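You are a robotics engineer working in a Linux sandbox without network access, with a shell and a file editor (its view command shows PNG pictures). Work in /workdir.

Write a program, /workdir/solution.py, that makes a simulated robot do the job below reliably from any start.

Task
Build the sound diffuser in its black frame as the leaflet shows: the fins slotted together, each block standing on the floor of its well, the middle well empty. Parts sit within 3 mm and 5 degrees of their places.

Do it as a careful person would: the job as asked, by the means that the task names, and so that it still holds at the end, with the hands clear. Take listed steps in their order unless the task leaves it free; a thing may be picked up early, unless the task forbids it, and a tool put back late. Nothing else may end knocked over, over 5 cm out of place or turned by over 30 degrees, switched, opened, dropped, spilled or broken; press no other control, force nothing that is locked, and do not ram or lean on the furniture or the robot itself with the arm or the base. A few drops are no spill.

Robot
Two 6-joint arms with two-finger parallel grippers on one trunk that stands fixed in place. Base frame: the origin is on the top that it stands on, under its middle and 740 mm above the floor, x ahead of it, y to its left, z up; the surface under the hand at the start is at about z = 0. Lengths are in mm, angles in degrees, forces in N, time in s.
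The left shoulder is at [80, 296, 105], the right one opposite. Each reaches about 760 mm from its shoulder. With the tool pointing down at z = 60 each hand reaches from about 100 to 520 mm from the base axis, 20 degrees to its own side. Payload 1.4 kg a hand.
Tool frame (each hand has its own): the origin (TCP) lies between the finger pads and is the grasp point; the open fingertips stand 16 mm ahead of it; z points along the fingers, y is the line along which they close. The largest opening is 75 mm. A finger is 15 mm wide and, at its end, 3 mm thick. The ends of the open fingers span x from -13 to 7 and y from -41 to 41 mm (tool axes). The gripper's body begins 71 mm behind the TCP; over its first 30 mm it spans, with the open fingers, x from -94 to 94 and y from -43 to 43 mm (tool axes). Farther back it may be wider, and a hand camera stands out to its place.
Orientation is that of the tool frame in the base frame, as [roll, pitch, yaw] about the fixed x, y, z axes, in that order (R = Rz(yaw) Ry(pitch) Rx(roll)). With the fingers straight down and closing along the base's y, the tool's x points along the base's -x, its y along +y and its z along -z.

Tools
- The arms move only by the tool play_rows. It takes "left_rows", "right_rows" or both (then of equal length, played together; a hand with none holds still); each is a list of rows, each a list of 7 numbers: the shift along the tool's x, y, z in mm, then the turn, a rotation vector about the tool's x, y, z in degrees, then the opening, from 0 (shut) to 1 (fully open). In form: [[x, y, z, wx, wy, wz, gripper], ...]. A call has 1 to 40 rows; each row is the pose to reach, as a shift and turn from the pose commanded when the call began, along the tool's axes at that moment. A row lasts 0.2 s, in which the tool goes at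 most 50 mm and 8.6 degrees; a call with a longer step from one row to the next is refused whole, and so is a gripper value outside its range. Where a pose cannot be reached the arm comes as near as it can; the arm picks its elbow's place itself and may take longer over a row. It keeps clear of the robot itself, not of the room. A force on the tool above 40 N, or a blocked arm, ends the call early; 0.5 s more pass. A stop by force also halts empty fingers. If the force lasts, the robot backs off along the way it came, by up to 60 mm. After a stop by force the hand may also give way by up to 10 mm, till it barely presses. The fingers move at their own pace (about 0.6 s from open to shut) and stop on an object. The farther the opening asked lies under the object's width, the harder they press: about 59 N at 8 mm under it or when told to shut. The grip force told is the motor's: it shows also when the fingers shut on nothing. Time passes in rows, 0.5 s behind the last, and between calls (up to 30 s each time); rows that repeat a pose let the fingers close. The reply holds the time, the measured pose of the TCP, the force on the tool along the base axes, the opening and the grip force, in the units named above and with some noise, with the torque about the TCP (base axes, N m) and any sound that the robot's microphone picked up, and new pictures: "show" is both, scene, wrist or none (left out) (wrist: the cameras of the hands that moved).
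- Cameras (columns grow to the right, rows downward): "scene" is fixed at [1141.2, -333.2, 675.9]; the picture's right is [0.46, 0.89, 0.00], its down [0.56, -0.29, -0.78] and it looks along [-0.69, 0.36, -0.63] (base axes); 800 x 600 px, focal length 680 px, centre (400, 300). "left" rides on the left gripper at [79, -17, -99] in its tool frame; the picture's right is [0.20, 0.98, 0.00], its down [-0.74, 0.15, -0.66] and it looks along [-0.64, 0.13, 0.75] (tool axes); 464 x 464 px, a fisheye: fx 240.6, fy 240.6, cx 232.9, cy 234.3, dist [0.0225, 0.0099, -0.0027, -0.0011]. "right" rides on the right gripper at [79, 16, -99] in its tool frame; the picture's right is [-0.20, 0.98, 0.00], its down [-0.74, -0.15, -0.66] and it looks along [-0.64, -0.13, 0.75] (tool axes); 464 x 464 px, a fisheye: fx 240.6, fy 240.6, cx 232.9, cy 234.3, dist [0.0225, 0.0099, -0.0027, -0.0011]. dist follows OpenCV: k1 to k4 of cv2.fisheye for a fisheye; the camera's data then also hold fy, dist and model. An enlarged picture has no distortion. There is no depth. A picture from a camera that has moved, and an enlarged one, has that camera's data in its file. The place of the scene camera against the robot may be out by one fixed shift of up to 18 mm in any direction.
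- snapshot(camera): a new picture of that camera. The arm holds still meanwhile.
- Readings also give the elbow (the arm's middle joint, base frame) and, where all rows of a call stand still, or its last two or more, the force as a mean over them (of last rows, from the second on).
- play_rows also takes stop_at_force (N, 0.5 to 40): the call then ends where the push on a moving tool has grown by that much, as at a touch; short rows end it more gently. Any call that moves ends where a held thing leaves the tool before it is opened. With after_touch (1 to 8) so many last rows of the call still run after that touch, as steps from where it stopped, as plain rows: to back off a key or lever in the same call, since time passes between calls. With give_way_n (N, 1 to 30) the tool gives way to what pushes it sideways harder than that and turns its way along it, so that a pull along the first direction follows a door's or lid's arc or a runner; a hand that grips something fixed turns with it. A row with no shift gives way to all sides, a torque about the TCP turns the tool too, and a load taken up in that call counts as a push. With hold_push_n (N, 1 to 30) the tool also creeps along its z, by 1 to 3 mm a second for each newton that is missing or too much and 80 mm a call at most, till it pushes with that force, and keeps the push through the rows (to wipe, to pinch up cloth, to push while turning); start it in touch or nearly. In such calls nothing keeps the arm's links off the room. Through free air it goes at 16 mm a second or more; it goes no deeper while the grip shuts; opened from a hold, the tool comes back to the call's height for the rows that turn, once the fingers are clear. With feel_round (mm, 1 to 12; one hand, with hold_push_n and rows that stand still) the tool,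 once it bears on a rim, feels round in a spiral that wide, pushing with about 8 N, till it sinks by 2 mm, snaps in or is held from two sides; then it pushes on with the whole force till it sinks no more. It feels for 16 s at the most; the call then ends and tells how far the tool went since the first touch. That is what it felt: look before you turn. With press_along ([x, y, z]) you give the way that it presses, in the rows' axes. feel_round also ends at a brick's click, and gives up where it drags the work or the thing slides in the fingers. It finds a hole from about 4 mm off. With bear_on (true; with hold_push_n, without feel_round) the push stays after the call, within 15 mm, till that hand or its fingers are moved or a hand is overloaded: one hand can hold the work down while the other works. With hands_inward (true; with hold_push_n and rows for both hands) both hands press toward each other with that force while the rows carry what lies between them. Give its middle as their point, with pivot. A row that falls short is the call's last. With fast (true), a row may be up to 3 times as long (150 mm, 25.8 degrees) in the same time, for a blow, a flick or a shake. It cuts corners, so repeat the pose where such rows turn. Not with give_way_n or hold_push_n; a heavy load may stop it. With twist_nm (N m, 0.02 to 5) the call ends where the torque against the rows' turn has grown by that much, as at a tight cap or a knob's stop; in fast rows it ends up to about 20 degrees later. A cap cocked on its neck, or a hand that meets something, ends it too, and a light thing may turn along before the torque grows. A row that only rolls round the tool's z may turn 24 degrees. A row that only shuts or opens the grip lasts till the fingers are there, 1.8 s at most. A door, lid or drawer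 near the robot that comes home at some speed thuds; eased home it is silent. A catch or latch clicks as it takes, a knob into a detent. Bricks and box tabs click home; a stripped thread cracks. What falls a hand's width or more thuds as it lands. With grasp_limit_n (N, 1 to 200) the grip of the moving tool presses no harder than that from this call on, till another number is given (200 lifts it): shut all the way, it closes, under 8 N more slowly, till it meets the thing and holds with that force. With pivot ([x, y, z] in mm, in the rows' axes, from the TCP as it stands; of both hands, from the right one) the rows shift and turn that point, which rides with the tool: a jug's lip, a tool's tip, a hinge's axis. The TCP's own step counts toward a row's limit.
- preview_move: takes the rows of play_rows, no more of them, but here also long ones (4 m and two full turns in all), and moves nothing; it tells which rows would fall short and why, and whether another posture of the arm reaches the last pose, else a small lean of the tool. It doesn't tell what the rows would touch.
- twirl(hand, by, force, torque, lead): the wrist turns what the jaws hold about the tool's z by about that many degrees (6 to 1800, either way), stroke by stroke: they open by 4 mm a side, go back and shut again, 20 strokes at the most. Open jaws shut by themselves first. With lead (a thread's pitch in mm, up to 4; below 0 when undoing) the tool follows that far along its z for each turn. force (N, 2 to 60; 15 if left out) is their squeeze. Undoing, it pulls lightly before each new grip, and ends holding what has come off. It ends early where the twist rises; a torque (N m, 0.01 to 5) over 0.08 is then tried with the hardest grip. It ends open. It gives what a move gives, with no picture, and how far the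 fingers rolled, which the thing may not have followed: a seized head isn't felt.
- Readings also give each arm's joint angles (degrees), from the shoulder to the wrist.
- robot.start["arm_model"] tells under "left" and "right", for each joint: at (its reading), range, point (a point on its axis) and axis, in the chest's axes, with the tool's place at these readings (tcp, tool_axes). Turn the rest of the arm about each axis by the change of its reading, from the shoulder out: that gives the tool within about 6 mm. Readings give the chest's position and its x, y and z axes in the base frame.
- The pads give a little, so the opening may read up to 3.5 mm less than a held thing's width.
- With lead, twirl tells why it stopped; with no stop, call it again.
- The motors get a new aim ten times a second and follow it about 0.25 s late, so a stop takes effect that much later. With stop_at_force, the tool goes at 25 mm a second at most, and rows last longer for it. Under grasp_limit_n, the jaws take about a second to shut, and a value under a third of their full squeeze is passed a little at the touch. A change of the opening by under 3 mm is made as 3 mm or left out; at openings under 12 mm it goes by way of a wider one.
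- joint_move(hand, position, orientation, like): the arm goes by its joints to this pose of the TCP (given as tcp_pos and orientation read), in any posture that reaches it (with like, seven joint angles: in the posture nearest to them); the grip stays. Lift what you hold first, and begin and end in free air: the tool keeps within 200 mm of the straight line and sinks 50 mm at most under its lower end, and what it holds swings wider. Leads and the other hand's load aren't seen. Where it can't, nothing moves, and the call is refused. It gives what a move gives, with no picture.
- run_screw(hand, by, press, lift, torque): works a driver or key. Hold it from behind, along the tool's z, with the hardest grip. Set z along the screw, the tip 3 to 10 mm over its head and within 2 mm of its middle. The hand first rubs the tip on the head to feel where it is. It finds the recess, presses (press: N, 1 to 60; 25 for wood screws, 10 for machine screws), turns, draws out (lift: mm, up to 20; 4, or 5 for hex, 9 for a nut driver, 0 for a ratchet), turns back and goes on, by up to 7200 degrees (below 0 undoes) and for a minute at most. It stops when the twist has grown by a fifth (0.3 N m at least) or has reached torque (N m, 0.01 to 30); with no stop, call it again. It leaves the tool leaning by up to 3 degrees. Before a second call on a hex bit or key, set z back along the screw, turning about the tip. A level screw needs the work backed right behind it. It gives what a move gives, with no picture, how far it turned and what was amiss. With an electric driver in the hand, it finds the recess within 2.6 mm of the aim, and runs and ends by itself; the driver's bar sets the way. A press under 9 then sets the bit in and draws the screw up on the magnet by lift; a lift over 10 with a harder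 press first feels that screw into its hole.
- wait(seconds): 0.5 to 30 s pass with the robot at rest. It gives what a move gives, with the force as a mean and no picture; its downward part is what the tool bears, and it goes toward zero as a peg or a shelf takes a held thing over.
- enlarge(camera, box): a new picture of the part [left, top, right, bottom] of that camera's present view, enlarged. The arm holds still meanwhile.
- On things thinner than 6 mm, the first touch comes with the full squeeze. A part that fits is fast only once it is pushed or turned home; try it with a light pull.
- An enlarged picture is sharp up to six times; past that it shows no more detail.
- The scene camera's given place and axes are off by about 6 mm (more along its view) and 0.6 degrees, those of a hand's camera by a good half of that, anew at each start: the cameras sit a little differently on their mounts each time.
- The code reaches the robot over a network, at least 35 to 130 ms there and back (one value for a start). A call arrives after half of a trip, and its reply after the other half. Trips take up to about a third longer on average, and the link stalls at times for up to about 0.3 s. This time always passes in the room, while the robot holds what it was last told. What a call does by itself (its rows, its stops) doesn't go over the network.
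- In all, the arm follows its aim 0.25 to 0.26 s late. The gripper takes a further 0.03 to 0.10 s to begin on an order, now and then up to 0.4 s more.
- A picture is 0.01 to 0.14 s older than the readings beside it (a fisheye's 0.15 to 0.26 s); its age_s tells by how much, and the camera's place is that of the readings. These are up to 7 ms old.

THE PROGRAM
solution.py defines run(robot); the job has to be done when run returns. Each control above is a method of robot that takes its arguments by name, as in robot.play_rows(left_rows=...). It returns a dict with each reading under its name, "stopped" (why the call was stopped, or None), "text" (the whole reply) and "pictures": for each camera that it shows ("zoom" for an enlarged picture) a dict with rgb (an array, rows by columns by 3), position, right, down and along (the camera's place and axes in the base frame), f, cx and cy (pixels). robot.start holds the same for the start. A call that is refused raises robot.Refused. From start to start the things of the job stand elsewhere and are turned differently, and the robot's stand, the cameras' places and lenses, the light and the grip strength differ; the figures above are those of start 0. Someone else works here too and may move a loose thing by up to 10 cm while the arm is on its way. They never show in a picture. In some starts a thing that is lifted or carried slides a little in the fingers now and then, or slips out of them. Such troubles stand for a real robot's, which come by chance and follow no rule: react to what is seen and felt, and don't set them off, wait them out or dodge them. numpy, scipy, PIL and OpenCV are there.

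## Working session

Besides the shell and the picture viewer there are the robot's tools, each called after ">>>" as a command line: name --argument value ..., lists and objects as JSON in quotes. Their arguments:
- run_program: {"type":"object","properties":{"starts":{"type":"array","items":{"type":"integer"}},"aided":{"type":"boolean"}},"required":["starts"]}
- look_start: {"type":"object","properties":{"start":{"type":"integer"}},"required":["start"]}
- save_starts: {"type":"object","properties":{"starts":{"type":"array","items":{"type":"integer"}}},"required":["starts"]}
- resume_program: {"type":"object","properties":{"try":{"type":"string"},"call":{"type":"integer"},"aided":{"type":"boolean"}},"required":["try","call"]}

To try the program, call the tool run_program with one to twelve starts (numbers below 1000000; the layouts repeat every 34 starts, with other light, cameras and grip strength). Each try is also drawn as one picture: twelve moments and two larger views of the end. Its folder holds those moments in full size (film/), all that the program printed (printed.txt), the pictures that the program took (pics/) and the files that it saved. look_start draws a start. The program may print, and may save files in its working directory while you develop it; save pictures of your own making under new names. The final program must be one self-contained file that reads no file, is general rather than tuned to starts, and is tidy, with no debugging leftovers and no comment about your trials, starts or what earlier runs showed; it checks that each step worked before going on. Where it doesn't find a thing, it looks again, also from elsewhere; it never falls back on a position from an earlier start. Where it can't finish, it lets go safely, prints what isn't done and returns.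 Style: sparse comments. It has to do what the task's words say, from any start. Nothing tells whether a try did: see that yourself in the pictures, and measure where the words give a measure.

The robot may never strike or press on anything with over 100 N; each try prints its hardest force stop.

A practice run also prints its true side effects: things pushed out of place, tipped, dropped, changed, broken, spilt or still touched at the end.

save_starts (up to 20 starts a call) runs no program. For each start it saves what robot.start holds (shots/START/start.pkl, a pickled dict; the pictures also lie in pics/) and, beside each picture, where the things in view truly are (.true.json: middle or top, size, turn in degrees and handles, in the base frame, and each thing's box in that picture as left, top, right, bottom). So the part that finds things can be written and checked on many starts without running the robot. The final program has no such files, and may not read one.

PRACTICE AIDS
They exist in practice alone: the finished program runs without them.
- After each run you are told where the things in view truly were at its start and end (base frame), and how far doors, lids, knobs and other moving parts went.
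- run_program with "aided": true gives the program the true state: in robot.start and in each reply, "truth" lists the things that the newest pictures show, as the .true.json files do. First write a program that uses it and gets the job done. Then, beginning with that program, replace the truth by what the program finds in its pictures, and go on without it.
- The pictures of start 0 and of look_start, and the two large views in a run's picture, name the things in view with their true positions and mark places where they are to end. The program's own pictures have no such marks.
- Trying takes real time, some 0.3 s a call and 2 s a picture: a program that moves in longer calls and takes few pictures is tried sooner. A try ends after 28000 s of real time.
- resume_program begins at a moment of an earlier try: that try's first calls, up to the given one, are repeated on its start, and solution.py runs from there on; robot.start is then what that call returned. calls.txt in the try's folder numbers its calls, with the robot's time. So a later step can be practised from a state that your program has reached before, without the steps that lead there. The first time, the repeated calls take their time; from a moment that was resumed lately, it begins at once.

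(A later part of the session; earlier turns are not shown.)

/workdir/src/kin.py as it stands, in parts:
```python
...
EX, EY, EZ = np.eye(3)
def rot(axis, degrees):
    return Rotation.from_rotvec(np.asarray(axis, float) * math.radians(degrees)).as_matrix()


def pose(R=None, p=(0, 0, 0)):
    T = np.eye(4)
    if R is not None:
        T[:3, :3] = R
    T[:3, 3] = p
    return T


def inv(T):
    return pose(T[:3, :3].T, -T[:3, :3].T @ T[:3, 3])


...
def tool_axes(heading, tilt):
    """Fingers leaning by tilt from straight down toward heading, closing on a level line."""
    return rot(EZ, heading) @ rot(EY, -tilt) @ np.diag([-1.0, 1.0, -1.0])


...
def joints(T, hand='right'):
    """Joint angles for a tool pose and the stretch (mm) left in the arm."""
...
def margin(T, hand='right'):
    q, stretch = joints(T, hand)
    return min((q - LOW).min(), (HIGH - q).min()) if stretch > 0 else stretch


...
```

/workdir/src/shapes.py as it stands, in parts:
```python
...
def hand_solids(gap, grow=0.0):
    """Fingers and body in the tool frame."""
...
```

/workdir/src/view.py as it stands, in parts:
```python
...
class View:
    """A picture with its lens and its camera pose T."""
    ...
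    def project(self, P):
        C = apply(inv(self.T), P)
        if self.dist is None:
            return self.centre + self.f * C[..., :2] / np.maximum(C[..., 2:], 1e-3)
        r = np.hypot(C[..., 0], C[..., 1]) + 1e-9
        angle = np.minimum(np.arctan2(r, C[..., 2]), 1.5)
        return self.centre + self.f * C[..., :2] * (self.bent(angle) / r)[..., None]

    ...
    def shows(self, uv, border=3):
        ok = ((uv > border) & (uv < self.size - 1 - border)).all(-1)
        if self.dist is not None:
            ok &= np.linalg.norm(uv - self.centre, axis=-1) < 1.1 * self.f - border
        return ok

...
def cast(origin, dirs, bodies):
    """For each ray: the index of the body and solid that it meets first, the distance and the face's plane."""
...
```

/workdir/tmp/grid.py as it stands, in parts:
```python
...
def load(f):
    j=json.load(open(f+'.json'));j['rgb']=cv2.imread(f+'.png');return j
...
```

```bash
cd /workdir; cat src/kin.py src/shapes.py
```

```text
import math

import cv2
import numpy as np
from scipy.spatial import ConvexHull
from scipy.spatial.transform import Rotation

EX, EY, EZ = np.eye(3)


def rot(axis, degrees):
    return Rotation.from_rotvec(np.asarray(axis, float) * math.radians(degrees)).as_matrix()


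def pose(R=None, p=(0, 0, 0)):
    T = np.eye(4)
    if R is not None:
        T[:3, :3] = R
    T[:3, 3] = p
    return T


def inv(T):
    return pose(T[:3, :3].T, -T[:3, :3].T @ T[:3, 3])


def apply(T, P):
    return np.asarray(P, float) @ T[:3, :3].T + T[:3, 3]


def rotvec(R):
    return np.degrees(Rotation.from_matrix(R).as_rotvec())


def tool_axes(heading, tilt):
    """Fingers leaning by tilt from straight down toward heading, closing on a level line."""
    return rot(EZ, heading) @ rot(EY, -tilt) @ np.diag([-1.0, 1.0, -1.0])


LOW = np.array([-148, -88, 14, -88, 2, -118.0])
HIGH = np.array([173, 118, 175, 88, 178, 118.0])


def joints(T, hand='right'):
    """Joint angles for a tool pose and the stretch (mm) left in the arm."""
    side = -1 if hand == 'right' else 1
    x, z = T[:3, 0], T[:3, 2]
    w = T[:3, 3] - 166.3 * z - 44 * x - (60, 300 * side, 105)
    az = math.atan2(w[1], w[0])
    er = np.array([math.cos(az), math.sin(az), 0])
    et = np.array([-er[1], er[0], 0])
    lean = math.atan2(z @ er, -z[2])
    r = math.hypot(w[0], w[1]) - 20 - 74 * math.sin(lean)
    h = w[2] + 74 * math.cos(lean)
    d = math.hypot(r, h)
    a, b = 264.0, 252.24
    bend = math.acos(np.clip((d * d - a * a - b * b) / (2 * a * b), -1, 1))
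    q2 = math.degrees(math.atan2(r, h) - math.atan2(b * math.sin(bend), a + b * math.cos(bend)))
    q3 = math.degrees(bend) + 13.76
    q4 = 180 - math.degrees(lean) - q2 - q3
    q5 = 90 + side * math.degrees(math.asin(np.clip(z @ et, -1, 1)))
    x0 = -(math.cos(lean) * er + math.sin(lean) * EZ)
    q6 = -side * math.degrees(math.atan2(np.cross(x0, x) @ z, x0 @ x))
    return np.array([-side * math.degrees(az), q2, q3, q4, q5, q6]), a + b - d


def margin(T, hand='right'):
    q, stretch = joints(T, hand)
    return min((q - LOW).min(), (HIGH - q).min()) if stretch > 0 else stretch


def chain(q):
    """The right arm at these angles: the tool's pose, and each joint's axis and a point on it."""
    points = np.array([(60, -300, 64), (80, -300, 105), (80, -300, 369), (325, -300, 429), (325, -300, 355), (325, -300, 355.0)])
    axes = np.array([EZ, EY, EY, EY, -EX, -EZ])
    T = np.eye(4)
    for i, turn in enumerate(np.asarray(q) - (0, 0, 90, 90, 90, 0)):
        points[i], axes[i] = apply(T, points[i]), T[:3, :3] @ axes[i]
        T = pose(None, points[i]) @ pose(rot(axes[i], turn)) @ pose(None, -points[i]) @ T
    return T @ pose(tool_axes(0, 0), (281, -300, 188.7)), axes, points
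PITCH, FLOOR, RIM, FIN_HEIGHT, BLOCK = 41.0, 18.0, 36.0, 34.0, 36.0
FRAME_SIZE = (225.0, 143.0)
RACK_SIZE = (100.0, 230.0)
RACK_FLOOR, RACK_TOP = 5.0, 14.0
HEIGHT = {'maple': 50.0, 'bamboo': 68.0, 'padauk': 86.0, 'walnut': 104.0}
LENGTH = {'long': 210.0, 'short': 128.0}
COLOUR = {'table': (105, 135, 175), 'black': (62, 62, 62), 'fin': (185, 148, 98), 'maple': (205, 185, 155),
          'bamboo': (175, 128, 42), 'padauk': (155, 62, 42), 'walnut': (85, 57, 42)}
MATERIALS = list(COLOUR) + ['hand']


class Solid:
    """A convex body: its corners, its face planes (n.p <= d) and its edges."""

    def __init__(self, corners):
        self.corners = np.array(corners, float)
        eq = np.unique(np.round(ConvexHull(self.corners).equations, 6), axis=0)
        self.n, self.d = eq[:, :3], -eq[:, 3]
        on = (np.abs(self.corners @ self.n.T - self.d) < 1e-3).astype(int)
        i, j = np.nonzero(np.triu(on @ on.T >= 2, 1))
        self.edges = np.stack([self.corners[i], self.corners[j]], 1)


def box(xs, ys, zs):
    return Solid([(x, y, z) for x in xs for y in ys for z in zs])


def tooth(a, b, foot, end, across, along_x=True, cut=(1.5, 1.5)):
    """A strip from a to b whose free end has chamfered corners."""
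    back = math.copysign(1, foot - end)
    outline = {(a, foot), (b, foot), (a, end + back * cut[0]), (a + cut[0], end),
               (b, end + back * cut[1]), (b - cut[1], end)}
    return Solid([(u, v, z) if along_x else (v, u, z) for u, z in outline for v in across])


def spans(half, wells, slot=4.5):
    """The stretches between the slots of a row of wells."""
    cuts = [(i - (wells - 2) / 2) * PITCH for i in range(wells - 1)]
    return list(zip([-half] + [c + slot / 2 for c in cuts], [c - slot / 2 for c in cuts] + [half]))


def frame_solids():
    x, y = FRAME_SIZE[0] / 2, FRAME_SIZE[1] / 2
    solids = [box((-x, x), (-y, y), (0, FLOOR))]
    for s in (-1, 1):
        solids += [box((-x, x), (s * (y - 7), s * y), (FLOOR, RIM)), box((s * (x - 7), s * x), (7 - y, y - 7), (FLOOR, RIM))]
        solids += [tooth(a, b, FLOOR, RIM, (s * (y - 12), s * (y - 7))) for a, b in spans(x - 7, 5)]
        solids += [tooth(a, b, FLOOR, RIM, (s * (x - 12), s * (x - 7)), False) for a, b in spans(y - 12, 3)]
    return solids


def fin_solids(kind):
    half, mid = LENGTH[kind] / 2, FIN_HEIGHT / 2
    wells, spine, end = (5, 0, FIN_HEIGHT) if kind == 'long' else (3, FIN_HEIGHT, 0)
    return [box((-half, half), (-2, 2), (spine, mid))] + [tooth(a, b, mid, end, (-2, 2)) for a, b in spans(half, wells)]


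RACK_SLOTS = [(k - 2.5) * 38.0 for k in range(6)]


def rack_solids():
    x, y = RACK_SIZE[0] / 2, RACK_SIZE[1] / 2
    bars = zip([-y] + [s + 2.5 for s in RACK_SLOTS], [s - 2.5 for s in RACK_SLOTS] + [y])
    return [box((-x, x), (-y, y), (0, RACK_FLOOR))] + [box((-x, x), ys, (RACK_FLOOR, RACK_TOP)) for ys in bars]


def hand_solids(gap, grow=0.0):
    """Fingers and body in the tool frame."""
    solids = [box((-96 - grow, 10 + grow), (-46 - grow, 46 + grow), (-170, -66 + grow))]
    for s in (-1, 1):
        for levels in (((16, -5, 3), (5, -13, 5), (-18, -23, 10)), ((-18, -23, 10), (-42, -48, 18)),
                       ((-42, -48, 18), (-58, -94, 24), (-71, -94, 24))):
            solids.append(Solid([(x, s * y, z + grow * (z > 10)) for z, back, thick in levels
                                 for x in (back - grow, 7 + grow) for y in (gap / 2 - grow, gap / 2 + thick + grow)]))
    return solids


SHAPES = {'frame': frame_solids(), 'rack': rack_solids(), 'long': fin_solids('long'), 'short': fin_solids('short'),
          **{kind: [box((-18, 18), (-18, 18), (0, h))] for kind, h in HEIGHT.items()}}
MATERIAL = {'frame': 'black', 'rack': 'fin', 'long': 'fin', 'short': 'fin', **{kind: kind for kind in HEIGHT}}
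```

```bash
cd /workdir; cat src/view.py tmp/dev.py tmp/base0.py
```

```text
def tones(rgb):
    """Log brightness, warmth and greenness; a colour cast only shifts them."""
    r, g, b = np.moveaxis(np.log(np.asarray(rgb, np.float32) + 8), -1, 0)
    return np.stack([(r + g + b) / 3, r - b, g - (r + b) / 2], -1)


TONES = tones(list(COLOUR.values()) + [COLOUR['black']])


class View:
    """A picture with its lens and its camera pose T."""

    def __init__(self, pic):
        self.rgb = cv2.GaussianBlur(np.asarray(pic['rgb'], np.float32), (0, 0), 0.7)
        u, _, vt = np.linalg.svd(np.stack([pic['right'], pic['down'], pic['along']], 1))
        self.T = pose(u @ vt, pic['position'])
        self.f, self.centre = float(pic['f']), np.array([pic['cx'], pic['cy']]) - 0.5
        self.dist = pic.get('dist')
        self.size = np.array(self.rgb.shape[1::-1])

    def bent(self, angle):
        return angle * (1 + sum(k * angle ** (2 * i + 2) for i, k in enumerate(self.dist)))

    def project(self, P):
        C = apply(inv(self.T), P)
        if self.dist is None:
            return self.centre + self.f * C[..., :2] / np.maximum(C[..., 2:], 1e-3)
        r = np.hypot(C[..., 0], C[..., 1]) + 1e-9
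        angle = np.minimum(np.arctan2(r, C[..., 2]), 1.5)
        return self.centre + self.f * C[..., :2] * (self.bent(angle) / r)[..., None]

    def rays(self, uv):
        xy = (np.asarray(uv, float) - self.centre) / self.f
        r = np.linalg.norm(xy, axis=-1, keepdims=True) + 1e-9
        angle = np.arctan(r)
        if self.dist is not None:
            angle = r
            for _ in range(5):
                angle = angle * r / self.bent(angle)
        return np.concatenate([xy / r * np.sin(angle), np.cos(angle)], -1) @ self.T[:3, :3].T

    def shows(self, uv, border=3):
        ok = ((uv > border) & (uv < self.size - 1 - border)).all(-1)
        if self.dist is not None:
            ok &= np.linalg.norm(uv - self.centre, axis=-1) < 1.1 * self.f - border
        return ok

    def sample(self, uv):
        return cv2.remap(self.rgb, np.float32(uv[..., 0]), np.float32(uv[..., 1]), cv2.INTER_LINEAR,
                         borderMode=cv2.BORDER_REPLICATE)


def cast(origin, dirs, bodies):
    """For each ray: the index of the body and solid that it meets first, the distance and the face's plane."""
    best = np.full(len(dirs), 1e5)
    hit = np.full((len(dirs), 2), -1)
    plane = np.tile([0.0, 0, 1, 0], (len(dirs), 1))
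    for b, (T, solids, _) in enumerate(bodies):
        o, local = apply(inv(T), origin), dirs @ T[:3, :3]
        for s, solid in enumerate(solids):
            to = solid.corners - o
            to /= np.linalg.norm(to, axis=1, keepdims=True)
            mid = to.mean(0)
            idx = np.nonzero(local @ mid >= (to @ mid).min() - 1e-9 if (to @ mid).min() > 0 else best > 0)[0]
            if not len(idx):
                continue
            slope = local[idx] @ solid.n.T + 1e-12
            t = (solid.d - solid.n @ o) / slope
            enter = np.where(slope < 0, t, -1e9)
            face, near = enter.argmax(1), enter.max(1)
            ok = (near < np.where(slope > 0, t, 1e9).min(1)) & (near > 0) & (near < best[idx])
            idx, face = idx[ok], face[ok]
            best[idx], hit[idx] = near[ok], (b, s)
            n = solid.n[face] @ T[:3, :3].T
            plane[idx] = np.column_stack([n, solid.d[face] + n @ T[:3, 3]])
    return hit, best, plane


class Edges:
    """Points on the visible edges of some bodies, and how much the picture looks like an edge beside each."""

    def __init__(self, view, bodies, wanted, reach, spacing=7.0):
        P, along, owner = [], [], []
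        for b in wanted:
            T, solids, _ = bodies[b]
            E = apply(T, np.concatenate([s.edges for s in solids]))
            which = np.concatenate([[i] * len(s.edges) for i, s in enumerate(solids)])
            d = E[:, 1] - E[:, 0]
            px = np.linalg.norm(np.diff(view.project(E), axis=1)[:, 0], axis=1)
            count = np.minimum(px / spacing, np.linalg.norm(d, axis=1) / 1.5).astype(int)
            k = np.repeat(np.arange(len(E)), count)
            at = (np.arange(len(k)) - np.repeat(np.cumsum(count) - count, count) + 0.5) / count[k]
            P.append(E[k, 0] + d[k] * at[:, None])
            along.append(d[k] / np.linalg.norm(d[k], axis=1, keepdims=True))
            owner.append(np.column_stack([np.full(len(k), b), which[k]]))
        P, along, owner = map(np.concatenate, (P, along, owner))
        uv = view.project(P)
        keep = view.shows(uv, 5)
        P, along, owner, uv = P[keep], along[keep], owner[keep], uv[keep]
        t = view.project(P + 0.1 * along) - uv
        t /= np.linalg.norm(t, axis=1, keepdims=True) + 1e-12
        n = np.column_stack([-t[:, 1], t[:, 0]])
        material = np.array([MATERIALS.index(m) for _, _, m in bodies] + [0])
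        (h0, _, f0), (h1, _, f1) = (cast(view.T[:3, 3], view.rays(uv + s * n), bodies) for s in (-1.6, 1.6))
        m0, m1 = material[h0[:, 0]], material[h1[:, 0]]
        own = [(h == owner).all(1) & (np.abs((f[:, :3] * P).sum(1) - f[:, 3]) < 0.01) for h, f in ((h0, f0), (h1, f1))]
        alike = (m0 == m1) & ((f0[:, :3] * f1[:, :3]).sum(1) > 0.9)
        keep = (own[0] | own[1]) & ~alike & (np.maximum(m0, m1) < MATERIALS.index('hand'))
        self.P, self.body, self.uv, self.n = P[keep], owner[keep, 0], uv[keep], n[keep]
        self.outline = (m0 != m1)[keep]
        self.reach = reach
        self.slope = np.stack([((view.project(self.P + 0.05 * e) - self.uv) * self.n).sum(1) / 0.05 for e in np.eye(3)], 1)
        self.score = self.offset = np.zeros((0, 2 * reach + 1))
        if keep.any():
            self.measure(view, t[keep], (TONES[m1] - TONES[m0])[keep])

    def measure(self, view, t, step):
        s = np.arange(-self.reach - 3, self.reach + 4)
        line = self.uv[:, None] + s[:, None] * self.n[:, None]
        rgb = np.mean([view.sample(line + k * t[:, None]) for k in (-2, -1, 0, 1, 2)], 0)
        rise = np.linalg.norm(rgb[:, 2:] - rgb[:, :-2], axis=2)
        a, b, c = rise[:, 1:-3], rise[:, 2:-2], rise[:, 3:-1]
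        peak = (b > a) & (b >= c) & view.shows(line[:, 3:-3])
        self.offset = s[3:-3] + np.where(peak, 0.5 * (a - c) / np.minimum(a - 2 * b + c, -1e-6), 0)
        tone = tones(rgb)
        change = (tone[:, 5:-1] - tone[:, 1:-5]) * (0.45, 1, 1.5)
        want = step * (0.45, 1, 1.5)
        match = (change * want[:, None]).sum(2) / ((want ** 2).sum(1)[:, None] + 1e-6)
        contrast = b / (rgb[:, 3:-3].mean(2) + 25)
        self.score = peak * np.where(self.outline[:, None], np.clip(match * 1.5, 0, 1) * contrast / (contrast + 0.05),
                                     0.6 * contrast ** 2 / (contrast ** 2 + 0.12 ** 2))

    def nearest(self, expect, width):
        """The best edge near the expected offsets: its offset and its weight."""
        w = self.score * np.exp(-0.5 * ((self.offset - expect[:, None]) / np.reshape(width, (-1, 1))) ** 2)
        k = w.argmax(1)
        rows = np.arange(len(k))
        return self.offset[rows, k], w[rows, k]

    def shifts(self):
        """Pixels across each edge for a twist (mm, radians about the base origin) of its body."""
        return np.column_stack([self.slope, np.cross(self.P, self.slope)])


def twist(d):
    return pose(Rotation.from_rotvec(d[3:]).as_matrix(), d[:3])


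def about(p):
    """Maps a twist about the point p to the same twist about the base origin."""
    A = np.eye(6)
    A[:3, 3:] = np.cross(p, np.eye(3)).T
    return A


def spread(T, mm, degrees):
    """Covariance of a twist about the base origin, from sigmas along the axes of the pose T."""
    A = about(T[:3, 3]) @ np.kron(np.eye(2), T[:3, :3])
    return A @ np.diag(np.r_[np.ones(3) * mm, np.ones(3) * np.radians(degrees)] ** 2 + 1e-12) @ A.T


def search(edges, J, start, root, rng):
    """Best parameters for edges that lie J.z off, by a population that narrows down on the picture's edges."""
    reach = edges.reach
    pick = rng.permutation(len(J))[:350]
    J, score = J[pick], np.pad(edges.score[pick], ((0, 0), (1, 1)))
    rows = np.arange(len(J))[:, None]
    Z = start + rng.standard_normal((1500, J.shape[1])) @ root.T
    width = max(reach / 8, 1.5)
    while True:
        table = np.zeros_like(score)
        for k in range(-int(2 * width), int(2 * width) + 1):
            table = np.maximum(table, np.roll(score, k, 1) * math.exp(-0.5 * (k / width) ** 2))
        table[:, [0, -1]] = 0
        for _ in range(2):
            at = np.clip(np.rint(J @ Z.T).astype(int) + reach + 1, 0, 2 * reach + 2)
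            value = table[rows, at].mean(0) - 0.002 * (Z ** 2).sum(1)
            Z = Z[np.argsort(-value)[:60]]
            step = np.linalg.cholesky(np.linalg.inv(J.T @ J / len(J) / (0.7 * width) ** 2 + 4 * np.linalg.inv(root @ root.T)))
            Z = np.vstack([Z, np.repeat(Z, 14, 0) + rng.standard_normal((840, J.shape[1])) @ step.T])
        if width <= 1.5:
            return Z[:60]
        width = max(width / 1.6, 1.5)


def settle(edges, J, z, base, widths):
    """Weighted least squares on the nearest edges; z is whitened, so its prior is the unit ball."""
    for width in widths:
        offset, w = edges.nearest(J @ (z - base), width)
        w = w * min(1.0, 120 / (w.sum() + 1e-9)) / (0.8 * width) ** 2
        info = (J.T * w) @ J
        z = np.linalg.solve(info + np.eye(len(z)), (J.T * w) @ (offset + J @ base))
    return z, info, edges.nearest(J @ (z - base), 1.2)[1]


class Fit:
    """The rigid move D of the moving bodies that lays the edges of the wanted ones on those of the picture."""

    def __init__(self, view, bodies, wanted, moving, cov):
        rng = np.random.default_rng(0)
        pivot = np.mean([bodies[b][0][:3, 3] for b in wanted], 0)
        back = np.linalg.inv(about(pivot))
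        L = np.linalg.cholesky(back @ cov @ back.T + 1e-10 * np.eye(6))
        z, root = np.zeros(6), np.eye(6)
        self.D, self.quality, self.count, self.info = np.eye(4), 0.0, 0, np.zeros((6, 6))
        edges = Edges(view, bodies, wanted, 1, 14)
        for turn in range(4):
            if len(edges.P) < 8:
                return
            J = edges.shifts() @ about(pivot) @ L
            reach = int(np.clip(2.6 * np.percentile(np.linalg.norm(J @ root, axis=1), 75), 4, 70))
            moved = [(self.D @ T if b in moving else T, s, m) for b, (T, s, m) in enumerate(bodies)]
            edges = Edges(view, moved, wanted, reach)
            if len(edges.P) < 8:
                return
            J, base = edges.shifts() @ about(pivot) @ L, z
            starts = [z]
            if reach > 5:
                starts += list(base + search(edges, J, np.zeros(6), root, rng)[:48:6])
            tries = [settle(edges, J, s, base, (2.5, 1.8, 1.2, 1.0)) for s in starts]
            z, info, w = max(tries, key=lambda t: t[2].mean() - 0.002 * t[0] @ t[0])
            self.D = pose(None, pivot) @ twist(L @ z) @ pose(None, -pivot)
            moved_px = np.abs(J @ (z - base)).mean()
            root = np.linalg.cholesky(np.linalg.inv(J.T @ J / len(J) / (0.5 + 0.08 * moved_px) ** 2 + np.eye(6)))
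            if moved_px < 1.0 and reach < 12:
                break
        self.quality, self.count, self.edges, self.weights = float(w.mean()), len(w), edges, w
        self.sigmas = float(np.linalg.norm(z))
        W = np.linalg.inv(about(pivot) @ L)
        self.info = W.T @ info @ W
import json,pickle,os,sys,glob
for _f in ('kin','shapes','view'): exec(compile(open(f'/workdir/src/{_f}.py').read(),_f+'.py','exec'))
np.set_printoptions(precision=2,suppress=True,linewidth=200)
def loadpic(f):
    j=json.load(open(f+'.json'));j['rgb']=cv2.imread(f+'.png')[:,:,::-1];return j
def planar(x,y,yaw,z=0): return pose(rot(EZ,yaw),(x,y,z))
def body(kind,T): return (T,SHAPES[kind],MATERIAL[kind])
def twist(d): return pose(Rotation.from_rotvec(d[3:]).as_matrix(),d[:3])
def draw(view,e,sc=2,g=0.7,w=None):
    im=(255*(view.rgb[:,:,::-1]/255.)**g).astype(np.uint8);im=cv2.resize(im,None,fx=sc,fy=sc,interpolation=cv2.INTER_CUBIC)
    if w is None: w=e.nearest(np.zeros(len(e.P)),1.2)[1]
    for u,k in zip(e.uv,w): cv2.circle(im,tuple(np.int32(((u+.5)*sc-.5)*16)),16,(0,255,0) if k>.25 else (0,0,255),-1,cv2.LINE_AA,4)
    return im
def fitcam(view,bodies,wanted,reaches=(30,20,12,6,4,3),extra=None):
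    for reach in reaches:
        e=Edges(view,bodies,wanted,reach);c=e.P.mean(0)
        J=np.column_stack([e.slope,np.cross(e.P-c,e.slope)]);d=np.zeros(6)
        for wd in (reach/1.5,reach/2,reach/3,reach/3):
            o,w=e.nearest(J@d,wd)
            d=np.linalg.solve((J.T*w)@J+np.diag([1e-2]*3+[1e2]*3),(J.T*w)@o)
        view.T=inv(pose(None,c)@twist(d)@pose(None,-c))@view.T
    e=Edges(view,bodies,wanted,4);o,w=e.nearest(np.zeros(len(e.P)),1.5)
    return e,np.sqrt((w*o*o).sum()/w.sum()),w.mean()

def eul(R): return [float(a) for a in Rotation.from_matrix(R).as_euler('xyz',degrees=True)]
def rd(r): return pose(Rotation.from_euler('xyz',r['right_orientation'],degrees=True).as_matrix(),r['right_tcp_pos'])
np.set_printoptions(precision=2,suppress=True,linewidth=200)
class A:
    def __init__(s,robot): s.robot=robot; s.g=1; s.cmd=None
    def upd(s,r,tag='',quiet=False):
        s.r=r; s.T=rd(r)
        if not quiet: print(tag,'t',r['t'],'p',s.T[:3,3],'err',s.T[:3,3]-s.cmd[:3,3],'rerr',rotvec(s.T[:3,:3]@s.cmd[:3,:3].T),'F',r['right_ft_force'],'gap',r['right_finger_gap'],'q',r['right_joint angles'],r['stopped'])
    def jm(s,T):
        s.cmd=T.copy(); s.upd(s.robot.joint_move(hand='right',position=[float(a) for a in T[:3,3]],orientation=eul(T[:3,:3])),'jm')
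    def play(s,Ts,tag='',quiet=False,**k):
        I=inv(s.cmd); rows=[[float(a) for a in list((I@T)[:3,3])+list(rotvec((I@T)[:3,:3]))+[s.g]] for T in Ts]
        s.cmd=Ts[-1].copy(); s.upd(s.robot.play_rows(right_rows=rows,**k),tag,quiet)
    def line(s,T,step=30,hold=0,**k):
        d=T[:3,3]-s.cmd[:3,3]; w=rotvec(T[:3,:3]@s.cmd[:3,:3].T)
        n=int(max(np.linalg.norm(d)/step,np.linalg.norm(w)/8))+1
        s.play([pose(rot(w,i/n)@s.cmd[:3,:3],s.cmd[:3,3]+d*i/n) for i in range(1,n+1)]+[T]*hold,**k)
    def by(s,d,**k): s.line(pose(None,d)@s.cmd,**k)
```

View /workdir/start0/pics/000_scene.png

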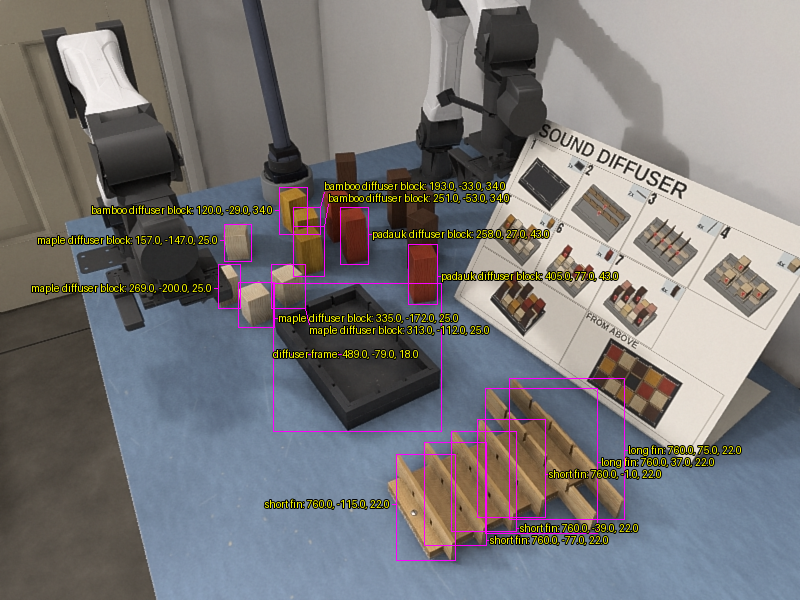

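```bash
cd /workdir; cat tmp/t6.py tmp/t8.py; cat solution.py | tail -40; ls pics start0/pics shots/0 shots/0/pics
```

```text
exec(open('tmp/dev.py').read())
def logT(D): return np.r_[D[:3,3],Rotation.from_matrix(D[:3,:3]).as_rotvec()]
for s in (0,2,11):
    res=pickle.load(open(f'tmp/cal{s}.pkl','rb'))
    print('mount',np.mean([(inv(r[0])@r[1])[:3,3] for r in res],0),np.std([(inv(r[0])@r[1])[:3,3] for r in res],0))
    for model in ('off','off+sag','off+sag+back','off+sag+sin'):
        A=[];Y=[];TT=[];qp=None
        for T,C,Ct,qu,info,cmd in res:
            q=joints(T)[0];F,ax,pt=chain(q)
            Jq=np.vstack([np.cross(pt,ax).T,ax.T])*np.pi/180
            cols=[Jq,about(C[:3,3])@np.kron(np.eye(2),C[:3,:3])@np.diag([1,1,1]+[np.pi/180]*3),about([500,-60,0])[:,[0,1,5]]*[1,1,np.pi/180]]
            pr=[2]*6+[3]*3+[.4]*3+[.4,.4,.3]
            if 'sag' in model:
                masses=[((pt[1]+pt[2])/2,1.5,1),((pt[2]+pt[3])/2,1.0,2),(pt[3],.45,3),(pt[4],.4,4),(apply(F,[-44,0,-100]),.7,5)]
                tau=np.array([sum(np.cross(p-pt[i],[0,0,-9.81e-3*m])@ax[i] for p,m,k in masses if k>=i) for i in range(6)])
                cols.append((Jq*tau)[:,1:]);pr+=[.2,.2,.5,.5,.5]
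            if 'back' in model:
                cols.append(Jq*np.sign(q-(qp if qp is not None else q)));pr+=[.3]*6
            if 'sin' in model:
                cols.append(Jq*np.sin(np.radians(q-[20,20,80,60,90,0])));pr+=[1]*6
            qp=q
            M=np.linalg.inv(about(T[:3,3]));S=np.diag([1,1,1]+[180/np.pi]*3)
            A.append(S@M@np.hstack(cols));Dm=Ct@inv(C);Y.append(np.r_[apply(Dm,T[:3,3])-T[:3,3],rotvec(Dm[:3,:3])])
        A=np.array(A);Y=np.array(Y);w=np.array([1/.6]*3+[1/.15]*3)
        AA=(A*w[:,None]).reshape(-1,A.shape[2]);x=np.linalg.solve(AA.T@AA+np.diag(1/np.array(pr)**2),AA.T@(Y*w).ravel())
        print(s,model,'raw',Y.mean(0),'res',(Y-A@x).std(0),'\n   ',x)
exec(open('tmp/dev.py').read())
from scipy.optimize import minimize
def rd(r): return pose(Rotation.from_euler('xyz',r['right_orientation'],degrees=True).as_matrix(),r['right_tcp_pos'])
def tips(g,p):
    t0,t1,z1,b0,b1,gap1=p
    return [Solid([(x,s*(g/2+y),z) for z,xs,ys in ((16,(b0,6),(0,t0)),(z1,(b1,6),(gap1,t1))) for x in xs for y in ys]) for s in (-1,1)]
data=[]
for s in (0,11):
    d=[]
    for r,z in pickle.load(open(f'runs/010_start{s}/log.pkl','rb')):
        v=View(z);v.T=inv(rd(r))@v.T
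        if d: v.T=d[0][0].T
        d.append((v,r['right_finger_gap']))
    data.append(d)
def run(p,show=False):
    tot=0;rows=[]
    for d in data:
        v,g=d[0]
        f=Fit(v,[(np.eye(4),tips(g,p),'black')],[0],[0],spread(v.T,[4,4,7],.3));out=[]
        for v,g in d:
            e=Edges(v,[(f.D,tips(g,p),'black')],[0],4,2);w=e.nearest(np.zeros(len(e.P)),.8)[1];k=e.outline&(e.P[:,2]>p[2]+8);tot+=w[k].mean()
            if show: out.append(draw(v,e,1.4,w=w)[:420])
        if show: rows.append(np.hstack(out));print((inv(f.D)@v.T)[:3,3]-v.T[:3,3],rotvec(f.D[:3,:3]),f.quality)
    if show: cv2.imwrite('tmp/a.jpg',np.vstack(rows),[1,92])
    return -tot/6
p=np.array([2,5,-6,-5,-18,0.]);best=run(p)
for it in range(4):
    for i,st in enumerate([.3,.3,0,1,1.5,.2]):
        for sg in (1,-1):
            while st:
                q=p.copy();q[i]+=sg*st/(1+it//2);c=run(q)
                if c<best-1e-4: p,best=q,c
                else: break
    print(p,best)
run(p,True)
R=[]
for s in range(35):
    if not os.path.exists(f'shots/{s}/start.pkl'): continue
    r=pickle.load(open(f'shots/{s}/start.pkl','rb'));v=View(r['pictures']['right']);v.T=inv(rd(r))@v.T
    f=Fit(v,[(np.eye(4),tips(r['right_finger_gap'],p),'black')],[0],[0],spread(v.T,[4,4,7],.3))
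    R.append(np.r_[v.T[:3,:3].T@((inv(f.D)@v.T)[:3,3]-v.T[:3,3]),f.quality,f.count])
R=np.array(R);print(R[[0,2,10]]);print(np.median(R,0),R.std(0))
    return min((q - LOW).min(), (HIGH - q).min()) if stretch > 0 else stretch


def chain(q):
    """The right arm at these angles: the tool's pose, and each joint's axis and a point on it."""
    points = np.array([(60, -300, 64), (80, -300, 105), (80, -300, 369), (325, -300, 429), (325, -300, 355), (325, -300, 355.0)])
    axes = np.array([EZ, EY, EY, EY, -EX, -EZ])
    T = np.eye(4)
    for i, turn in enumerate(np.asarray(q) - (0, 0, 90, 90, 90, 0)):
        points[i], axes[i] = apply(T, points[i]), T[:3, :3] @ axes[i]
        T = pose(None, points[i]) @ pose(rot(axes[i], turn)) @ pose(None, -points[i]) @ T
    return T @ pose(tool_axes(0, 0), (281, -300, 188.7)), axes, points

def eul(R): return [float(a) for a in Rotation.from_matrix(R).as_euler('xyz',degrees=True)]
def rd(r): return pose(Rotation.from_euler('xyz',r['right_orientation'],degrees=True).as_matrix(),r['right_tcp_pos'])
np.set_printoptions(precision=2,suppress=True,linewidth=200)
class A:
    def __init__(s,robot): s.robot=robot; s.g=1; s.cmd=None
    def upd(s,r,tag='',quiet=False):
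        s.r=r; s.T=rd(r)
        if not quiet: print(tag,'t',r['t'],'p',s.T[:3,3],'err',s.T[:3,3]-s.cmd[:3,3],'rerr',rotvec(s.T[:3,:3]@s.cmd[:3,:3].T),'F',r['right_ft_force'],'gap',r['right_finger_gap'],'q',r['right_joint angles'],r['stopped'])
    def jm(s,T):
        s.cmd=T.copy(); s.upd(s.robot.joint_move(hand='right',position=[float(a) for a in T[:3,3]],orientation=eul(T[:3,:3])),'jm')
    def play(s,Ts,tag='',quiet=False,**k):
        I=inv(s.cmd); rows=[[float(a) for a in list((I@T)[:3,3])+list(rotvec((I@T)[:3,:3]))+[s.g]] for T in Ts]
        s.cmd=Ts[-1].copy(); s.upd(s.robot.play_rows(right_rows=rows,**k),tag,quiet)
    def line(s,T,step=30,hold=0,**k):
        d=T[:3,3]-s.cmd[:3,3]; w=rotvec(T[:3,:3]@s.cmd[:3,:3].T)
        n=int(max(np.linalg.norm(d)/step,np.linalg.norm(w)/8))+1
        s.play([pose(rot(w,i/n)@s.cmd[:3,:3],s.cmd[:3,3]+d*i/n) for i in range(1,n+1)]+[T]*hold,**k)
    def by(s,d,**k): s.line(pose(None,d)@s.cmd,**k)
import pickle
def run(robot):
    a=A(robot); log=[]
    a.jm(pose(tool_axes(0,-5),[470,-270,70]))
    for g in (1,0.5,0.0):
        a.g=g; a.by([0,0,0],hold=4,quiet=True,show='wrist')
        z=robot.enlarge(camera='right',box=[130,130,330,330])
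        log.append(({k:v for k,v in a.r.items() if k!='text'},z['pictures']['zoom']))
    pickle.dump(log,open('log.pkl','wb'))
pics:

shots/0:
pics
start.pkl

shots/0/pics:
000_left.json
000_left.png
000_left.true.json
000_right.json
000_right.png
000_right.true.json
000_scene.json
000_scene.png
000_scene.true.json

start0/pics:
000_left.json
000_left.png
000_right.json
000_right.png
000_scene.json
000_scene.png
```

```bash
cd /workdir; cat > tmp/t9.py <<'E'
exec(open('tmp/dev.py').read())
for s in range(35):
    if not os.path.exists(f'shots/{s}/start.pkl'): continue
    r=pickle.load(open(f'shots/{s}/start.pkl','rb'))
    T={}
    for c in ('scene','left','right'):
        j=json.load(open(f'shots/{s}/pics/000_{c}.true.json'))
        L=j if isinstance(j,list) else j.get('things',j)
        for t in L: T[(t['name'],round(t['centre'][0]),round(t['centre'][1]))]=t
    fr=[t for k,t in T.items() if 'frame' in k[0]][0]
    print(s,r['left_tcp_pos'],r['left_orientation'],r['right_tcp_pos'],'fr',fr['centre'][:2],fr['yaw'],'wal',[k[1:] for k in T if 'wal' in k[0]],'map',[k[1:] for k in T if 'map' in k[0]])
print(fr); print(r.keys())
E
python tmp/t9.py; cat runs/010_start0/calls.txt | head
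```

```text
0 [299.6, 242.2, 122.7] [-179.4, -0.2, 179.8] [398.7, -294.7, 121.2] fr [489.0, -79.0] 5.0 wal [] map [(335, -172), (269, -200), (157, -147), (313, -112)]
1 [298.9, 242.5, 127.6] [-179.4, -0.5, 179.8] [396.5, -294.9, 128.2] fr [513.0, -19.0] -5.0 wal [] map [(310, -174), (245, -181), (173, -186), (324, -103)]
2 [305.1, 295.3, 134.0] [-179.5, -0.5, -179.9] [398.2, -294.3, 120.9] fr [499.0, -57.0] -24.0 wal [] map [(386, -212), (267, -203), (220, -137), (329, -20)]
3 [387.4, 221.1, 134.0] [-179.7, -0.9, 179.9] [398.8, -294.2, 120.9] fr [515.0, -78.0] -8.0 wal [] map [(345, -199), (262, -204), (331, -140), (350, -75)]
4 [292.7, 373.5, 133.1] [-179.6, 0.3, 179.8] [398.9, -294.3, 120.6] fr [490.0, -86.0] 8.0 wal [] map [(330, -97), (247, -199), (180, -110), (315, -156)]
5 [293.0, 375.8, 121.5] [-179.7, 0.8, -179.3] [398.4, -295.1, 120.8] fr [489.0, -33.0] -2.0 wal [] map [(430, -169), (289, -106), (297, -236), (329, -21)]
6 [294.6, 373.8, 122.9] [-179.6, 0.4, -179.8] [399.4, -295.3, 121.0] fr [495.0, -100.0] 0.0 wal [] map [(376, -226), (308, -120), (248, -175), (347, -66)]
7 [297.9, 243.4, 135.1] [-179.6, -0.8, 179.9] [397.2, -295.0, 129.1] fr [512.0, -30.0] 9.0 wal [] map [(411, -215), (297, -174), (204, -163), (327, -75)]
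9 [398.3, 294.3, 115.8] [-179.3, -0.4, -179.9] [398.3, -294.2, 120.6] fr [542.0, -76.0] 6.0 wal [] map [(379, -151), (214, -19), (180, -191), (340, -47)]
10 [302.0, 295.4, 142.7] [-179.5, -1.4, -179.8] [398.8, -294.2, 123.9] fr [522.0, -17.0] 1.0 wal [] map [(418, -200), (338, -184), (308, -115), (418, -135)]
11 [388.6, 220.4, 126.6] [-179.5, -0.4, 179.9] [398.3, -294.5, 120.9] fr [498.0, -49.0] -18.0 wal [] map [(315, -181), (254, -128), (152, -17), (331, -43)]
12 [305.4, 295.4, 127.3] [-179.4, -0.4, -179.9] [399.8, -295.0, 119.7] fr [516.0, -17.0] -3.0 wal [] map [(345, -130), (264, -160), (276, -230), (353, -40)]
13 [306.5, 296.4, 132.3] [-179.3, -0.8, 179.7] [398.5, -295.1, 121.1] fr [504.0, -54.0] -11.0 wal [] map [(333, -147), (327, -208), (211, -159), (335, -61)]
14 [388.2, 220.7, 129.3] [-179.5, -0.7, 179.9] [399.0, -294.3, 119.6] fr [495.0, -33.0] 2.0 wal [] map [(399, -239), (365, -159), (297, -107), (333, -39)]
15 [286.3, 374.7, 118.0] [179.9, -1.9, -179.8] [397.8, -294.4, 120.4] fr [526.0, -79.0] 4.0 wal [] map [(320, -157), (389, -208), (324, -240), (324, -81)]
16 [299.2, 242.7, 128.6] [-179.4, -0.4, 179.9] [399.1, -295.0, 121.1] fr [502.0, -71.0] 9.0 wal [] map [(367, -206), (330, -101), (168, -88), (338, -21)]
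17 [302.4, 299.7, 291.5] [179.3, 27.4, 179.4] [398.6, -295.1, 125.4] fr [521.0, -17.0] 2.0 wal [] map [(416, -201), (324, -176), (158, -156), (332, -20)]
18 [304.8, 295.2, 138.5] [-179.4, -0.7, -179.8] [399.1, -294.4, 120.7] fr [502.0, -93.0] 5.0 wal [] map [(342, -185), (270, -188), (144, -68), (454, 39)]
19 [389.5, 217.9, 116.1] [-179.3, 0.3, 179.5] [398.1, -295.0, 120.9] fr [504.0, -17.0] 11.0 wal [] map [(340, -141), (254, -92), (154, -85), (338, -63)]
20 [298.6, 242.5, 127.9] [-179.6, -0.5, 179.9] [399.1, -294.9, 120.7] fr [502.0, -65.0] -7.0 wal [] map [(417, -214), (276, -229), (186, -147), (325, -21)]
21 [388.6, 220.5, 123.1] [-179.6, -0.5, 179.9] [397.3, -295.0, 127.7] fr [513.0, -79.0] 7.0 wal [] map [(459, -231), (324, -180), (310, -108), (344, -52)]
22 [299.7, 242.5, 117.9] [-179.4, -0.1, 179.9] [398.1, -294.6, 120.3] fr [503.0, -37.0] 11.0 wal [] map [(339, -171), (250, -160), (173, -121), (315, -108)]
23 [295.4, 373.8, 121.2] [-179.7, 0.9, 179.9] [398.7, -294.9, 121.1] fr [497.0, -11.0] 1.0 wal [] map [(334, -209), (393, -204), (250, -159), (335, -113)]
24 [296.6, 377.5, 121.0] [179.3, 0.8, 179.9] [399.1, -295.3, 120.3] fr [501.0, -98.0] 7.0 wal [] map [(339, -171), (265, -233), (274, -121), (336, -51)]
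25 [301.4, 242.2, 116.1] [-179.3, 0.4, 179.9] [400.3, -294.8, 120.2] fr [510.0, -97.0] 21.0 wal [] map [(313, -183), (290, -109), (207, -196), (343, -54)]
26 [388.7, 221.0, 125.9] [-179.7, -0.4, 180.0] [399.4, -295.1, 121.3] fr [511.0, -12.0] -3.0 wal [] map [(337, -122), (250, -194), (184, -157), (429, -136)]
27 [384.2, 221.3, 140.1] [-179.7, -1.6, 179.8] [399.6, -294.7, 120.6] fr [503.0, -92.0] -6.0 wal [] map [(328, -103), (333, -204), (248, -110), (323, -33)]
28 [389.2, 216.5, 130.6] [-179.2, 0.8, 179.5] [399.0, -294.6, 124.6] fr [499.0, -29.0] 8.0 wal [] map [(412, -238), (284, -195), (233, -127), (331, -41)]
29 [295.1, 374.3, 118.4] [-179.8, 0.8, 179.9] [398.8, -295.7, 120.9] fr [495.0, -22.0] -16.0 wal [] map [(456, -211), (351, -190), (172, -40), (299, -108)]
30 [291.8, 377.7, 132.5] [179.2, 0.1, 179.6] [397.7, -294.6, 127.8] fr [508.0, -58.0] -5.0 wal [] map [(340, -194), (294, -122), (172, -86), (333, -46)]
32 [313.7, 296.4, 127.3] [-179.2, 0.7, -179.5] [393.8, -294.8, 129.1] fr [518.0, -51.0] -2.0 wal [] map [(355, -117), (341, -198), (265, -147), (314, -51)]
33 [306.0, 295.8, 134.4] [-179.5, -0.4, -179.9] [394.7, -295.0, 125.3] fr [512.0, -11.0] -3.0 wal [] map [(428, -194), (291, -118), (194, -179), (362, -159)]
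34 [299.5, 242.3, 122.7] [-179.4, -0.2, 179.9] [398.7, -294.7, 121.0] fr [489.0, -79.0] 5.0 wal [] map [(335, -172), (269, -200), (157, -147), (313, -112)]
{'name': 'diffuser frame', 'centre': [489.0, -79.0, 18.0], 'size': [225.0, 143.0, 36.0], 'yaw': 5.0, 'tilt': 0, 'foot_top_z': [0.0, 36.0], 'box': [346, 78, 498, 283]}
dict_keys(['stopped', 'text', 't', 'left_tcp_pos', 'left_orientation', 'left_ft_force', 'left_ft_torque', 'left_finger_gap', 'left_gripper_force', 'left_joint angles', 'left_elbow', 'right_tcp_pos', 'right_orientation', 'right_ft_force', 'right_ft_torque', 'right_finger_gap', 'right_gripper_force', 'right_joint angles', 'right_elbow', 'chest position', 'chest axes', 'pictures', 'arm_model'])
1 1.1 s joint_move
2 2.7 s play_rows
3 2.8 s enlarge
4 4.9 s play_rows
5 5.0 s enlarge
6 6.8 s play_rows
7 6.9 s enlarge
```

```bash
cd /workdir
python tmp/t6.py | grep -A1 'off+sag+back'; cat > tmp/t10.py <<'E'
exec(open('tmp/dev.py').read())
r=pickle.load(open('shots/0/start.pkl','rb'))
def rd(r): return pose(Rotation.from_euler('xyz',r['right_orientation'],degrees=True).as_matrix(),r['right_tcp_pos'])
v=View(r['pictures']['right']);M=inv(rd(r))@v.T
print(M)
hand=hand_solids(75,2)
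def cover(T,P):
    v.T=T@M;uv=v.project(P);d=P-v.T[:3,3];L=np.linalg.norm(d,axis=1);d/=L[:,None]
    hit=cast(v.T[:3,3],d,[(T,hand,'hand')])[0][:,0]
    return v.shows(uv,20)*(hit<0)*np.minimum(240/L*np.abs(d[:,2])**1.0,0.8)
P=np.array([(x,y,z) for x in range(100,480,40) for y in range(-240,241,40) for z in [50+max(0,y+100)/5]],float)
rng=np.random.default_rng(0);C=[]
while len(C)<2500:
    p=np.array([rng.uniform(200,480),rng.uniform(-300,100),rng.uniform(170,330)]);h=rng.uniform(-90,170);t=rng.uniform(-45,30);s=rng.uniform(-45,45)
    T=pose(tool_axes(h,t)@rot(EX,s),p)
    if margin(T)>6 and joints(T)[1]>20: C.append((p,h,t,s,cover(T,P)))
C.sort(key=lambda c:-np.minimum(c[4],.55).mean())
for c in C[:8]: print(c[0],np.round(c[1:4]),c[4].mean(),(c[4]>.4).mean())
A=np.array([c[4] for c in C[:600]])
S=np.array([np.maximum(a,A).mean(1) for a in A]);i,j=np.unravel_index(S.argmax(),S.shape)
for c in (C[i],C[j]): print(c[0],np.round(c[1:4]))
print(np.maximum(A[i],A[j]).reshape(10,-1))
for p,h,t in (((300,-150,240),60,20),((300,0,240),70,25),((330,-250,220),20,12)):
    T=pose(tool_axes(h,t),p);print(joints(T));print(cover(T,P).reshape(10,-1))
E
python tmp/t10.py
```

```text
0 off+sag+back raw [-3.82  0.2   3.12 -2.08  1.03  1.75] res [0.75 1.05 0.79 0.19 0.2  0.19] 
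    [ 0.2   1.23 -4.58  2.05  0.7  -1.74  3.62  4.25 -7.26 -0.31  0.17 -0.12  2.12  1.12  0.18  0.01  0.61 -0.27  0.12  0.   -0.18 -0.05  0.05  0.01 -0.1  -0.06]
--
2 off+sag+back raw [-2.5   0.99  6.79  0.55 -0.18  0.44] res [0.78 0.82 0.5  0.13 0.11 0.14] 
    [-0.05 -0.37 -1.33 -0.13 -0.8  -0.3   0.42  3.46 -4.09 -0.12 -0.1  -0.14 -0.92 -0.49 -0.04  0.06  0.14  0.46  0.57  0.   -0.15 -0.02 -0.   -0.02 -0.11 -0.05]
--
11 off+sag+back raw [-7.49 -3.91  3.16  0.58  1.51 -1.93] res [0.77 1.38 1.08 0.22 0.13 0.17] 
    [ -0.3    0.91  -4.5    1.18   0.16   2.43   0.25   2.05 -11.76   0.18   0.27   0.31   0.35   0.11   0.35   0.     0.64  -0.31  -0.11   0.    -0.14   0.05   0.03  -0.01  -0.03  -0.03]
[[ -0.2   -0.74  -0.64  78.86]
 [  0.98  -0.15  -0.13  15.36]
 [  0.    -0.66   0.75 -98.35]
 [  0.     0.     0.     1.  ]]
[305.54 -37.77 325.17] [-57. -21. -28.] 0.4439007378591208 0.8076923076923077
[208.33 -16.82 228.3 ] [168. -30.  11.] 0.48328461513386844 0.7153846153846154
[220.14 -21.86 269.6 ] [163. -35.  21.] 0.447675784938702 0.7153846153846154
[310.94  23.45 326.01] [-52. -17. -30.] 0.4339676150706768 0.7461538461538462
[291.57 -59.71 297.3 ] [-51. -16. -28.] 0.4396736583986152 0.7384615384615385
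[274.85 -76.44 293.02] [-34. -25. -35.] 0.43222639302174765 0.7153846153846154
[223.81 -77.58 301.08] [-49. -26. -30.] 0.4265416912941715 0.6923076923076923
[266.02 -45.18 270.37] [-49. -22. -35.] 0.4424353221325082 0.7076923076923077
[301.9   84.45 191.56] [-39. -37. -23.]
[307.94 -92.45 188.94] [144. -30.  10.]
[[0.   0.54 0.   0.   0.   0.   0.6  0.63 0.64 0.63 0.59 0.53 0.47]
 [0.   0.62 0.45 0.5  0.57 0.63 0.69 0.73 0.75 0.74 0.69 0.62 0.53]
 [0.65 0.71 0.74 0.55 0.62 0.7  0.78 0.8  0.8  0.8  0.79 0.7  0.6 ]
 [0.72 0.78 0.8  0.   0.8  0.77 0.8  0.8  0.8  0.8  0.8  0.78 0.66]
 [0.76 0.8  0.8  0.   0.8  0.8  0.75 0.66 0.   0.8  0.8  0.8  0.69]
 [0.78 0.8  0.8  0.8  0.8  0.8  0.77 0.8  0.8  0.8  0.8  0.8  0.69]
 [0.77 0.8  0.8  0.8  0.8  0.8  0.8  0.8  0.8  0.8  0.8  0.78 0.66]
 [0.73 0.8  0.8  0.8  0.8  0.79 0.72 0.8  0.8  0.8  0.38 0.71 0.61]
 [0.67 0.73 0.77 0.77 0.76 0.72 0.66 0.75 0.77 0.42 0.7  0.63 0.54]
 [0.6  0.65 0.68 0.68 0.67 0.64 0.59 0.52 0.46 0.39 0.6  0.54 0.48]]
(array([ 30.45,   0.32,  76.85,  85.25,  80.29, -28.04]), 76.25370015591506)
[[0.   0.   0.   0.   0.   0.   0.44 0.38 0.32 0.27 0.23 0.19 0.  ]
 [0.   0.   0.   0.   0.63 0.55 0.47 0.4  0.34 0.28 0.24 0.2  0.17]
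 [0.   0.   0.   0.75 0.67 0.58 0.5  0.42 0.35 0.29 0.24 0.2  0.17]
 [0.   0.   0.8  0.78 0.69 0.6  0.51 0.43 0.36 0.3  0.25 0.21 0.17]
 [0.   0.   0.8  0.77 0.68 0.59 0.51 0.43 0.35 0.3  0.25 0.21 0.17]
 [0.   0.8  0.8  0.74 0.66 0.57 0.49 0.41 0.35 0.29 0.   0.   0.  ]
 [0.8  0.79 0.74 0.68 0.61 0.54 0.46 0.39 0.   0.   0.   0.   0.  ]
 [0.71 0.7  0.66 0.61 0.55 0.49 0.43 0.37 0.31 0.26 0.   0.   0.  ]
 [0.61 0.6  0.58 0.54 0.49 0.44 0.39 0.34 0.29 0.25 0.21 0.18 0.15]
 [0.52 0.52 0.5  0.47 0.43 0.39 0.35 0.3  0.26 0.23 0.2  0.17 0.14]]
(array([ 49.77,  18.83,  55.94,  81.6 ,  81.6 , -18.47]), 34.565856314484506)
[[0.   0.   0.   0.   0.   0.   0.   0.   0.   0.44 0.37 0.3  0.25]
 [0.   0.   0.   0.   0.   0.   0.   0.66 0.57 0.48 0.4  0.33 0.27]
 [0.   0.   0.   0.   0.   0.   0.   0.73 0.62 0.52 0.42 0.34 0.28]
 [0.   0.   0.   0.   0.   0.   0.8  0.77 0.65 0.54 0.44 0.35 0.29]
 [0.   0.   0.   0.   0.   0.   0.8  0.77 0.65 0.54 0.44 0.36 0.29]
 [0.   0.   0.   0.   0.   0.8  0.8  0.75 0.63 0.52 0.43 0.   0.  ]
 [0.   0.   0.   0.   0.8  0.8  0.78 0.69 0.59 0.49 0.41 0.33 0.27]
 [0.   0.   0.   0.   0.76 0.74 0.69 0.61 0.53 0.45 0.38 0.31 0.26]
 [0.   0.   0.   0.   0.65 0.64 0.59 0.54 0.47 0.41 0.34 0.29 0.24]
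 [0.   0.   0.   0.   0.56 0.54 0.51 0.46 0.41 0.36 0.31 0.26 0.22]]
(array([10.77,  3.11, 78.37, 86.67, 88.09, -9.03]), 79.85794180118853)
[[0.   0.   0.   0.   0.   0.   0.   0.   0.   0.   0.   0.   0.  ]
 [0.   0.   0.   0.   0.   0.   0.   0.   0.   0.   0.   0.   0.  ]
 [0.   0.   0.   0.   0.   0.   0.   0.   0.   0.   0.   0.   0.  ]
 [0.   0.   0.8  0.71 0.   0.   0.   0.   0.   0.   0.   0.   0.  ]
 [0.8  0.8  0.8  0.7  0.61 0.52 0.44 0.   0.   0.   0.   0.   0.  ]
 [0.8  0.8  0.76 0.67 0.59 0.5  0.43 0.   0.   0.   0.   0.   0.  ]
 [0.8  0.76 0.7  0.62 0.55 0.47 0.4  0.34 0.   0.   0.   0.   0.  ]
 [0.71 0.68 0.63 0.56 0.5  0.44 0.38 0.32 0.27 0.   0.   0.   0.  ]
 [0.61 0.59 0.55 0.5  0.45 0.4  0.34 0.3  0.25 0.22 0.   0.   0.  ]
 [0.52 0.51 0.48 0.   0.4  0.36 0.31 0.27 0.23 0.2  0.17 0.   0.  ]]
```

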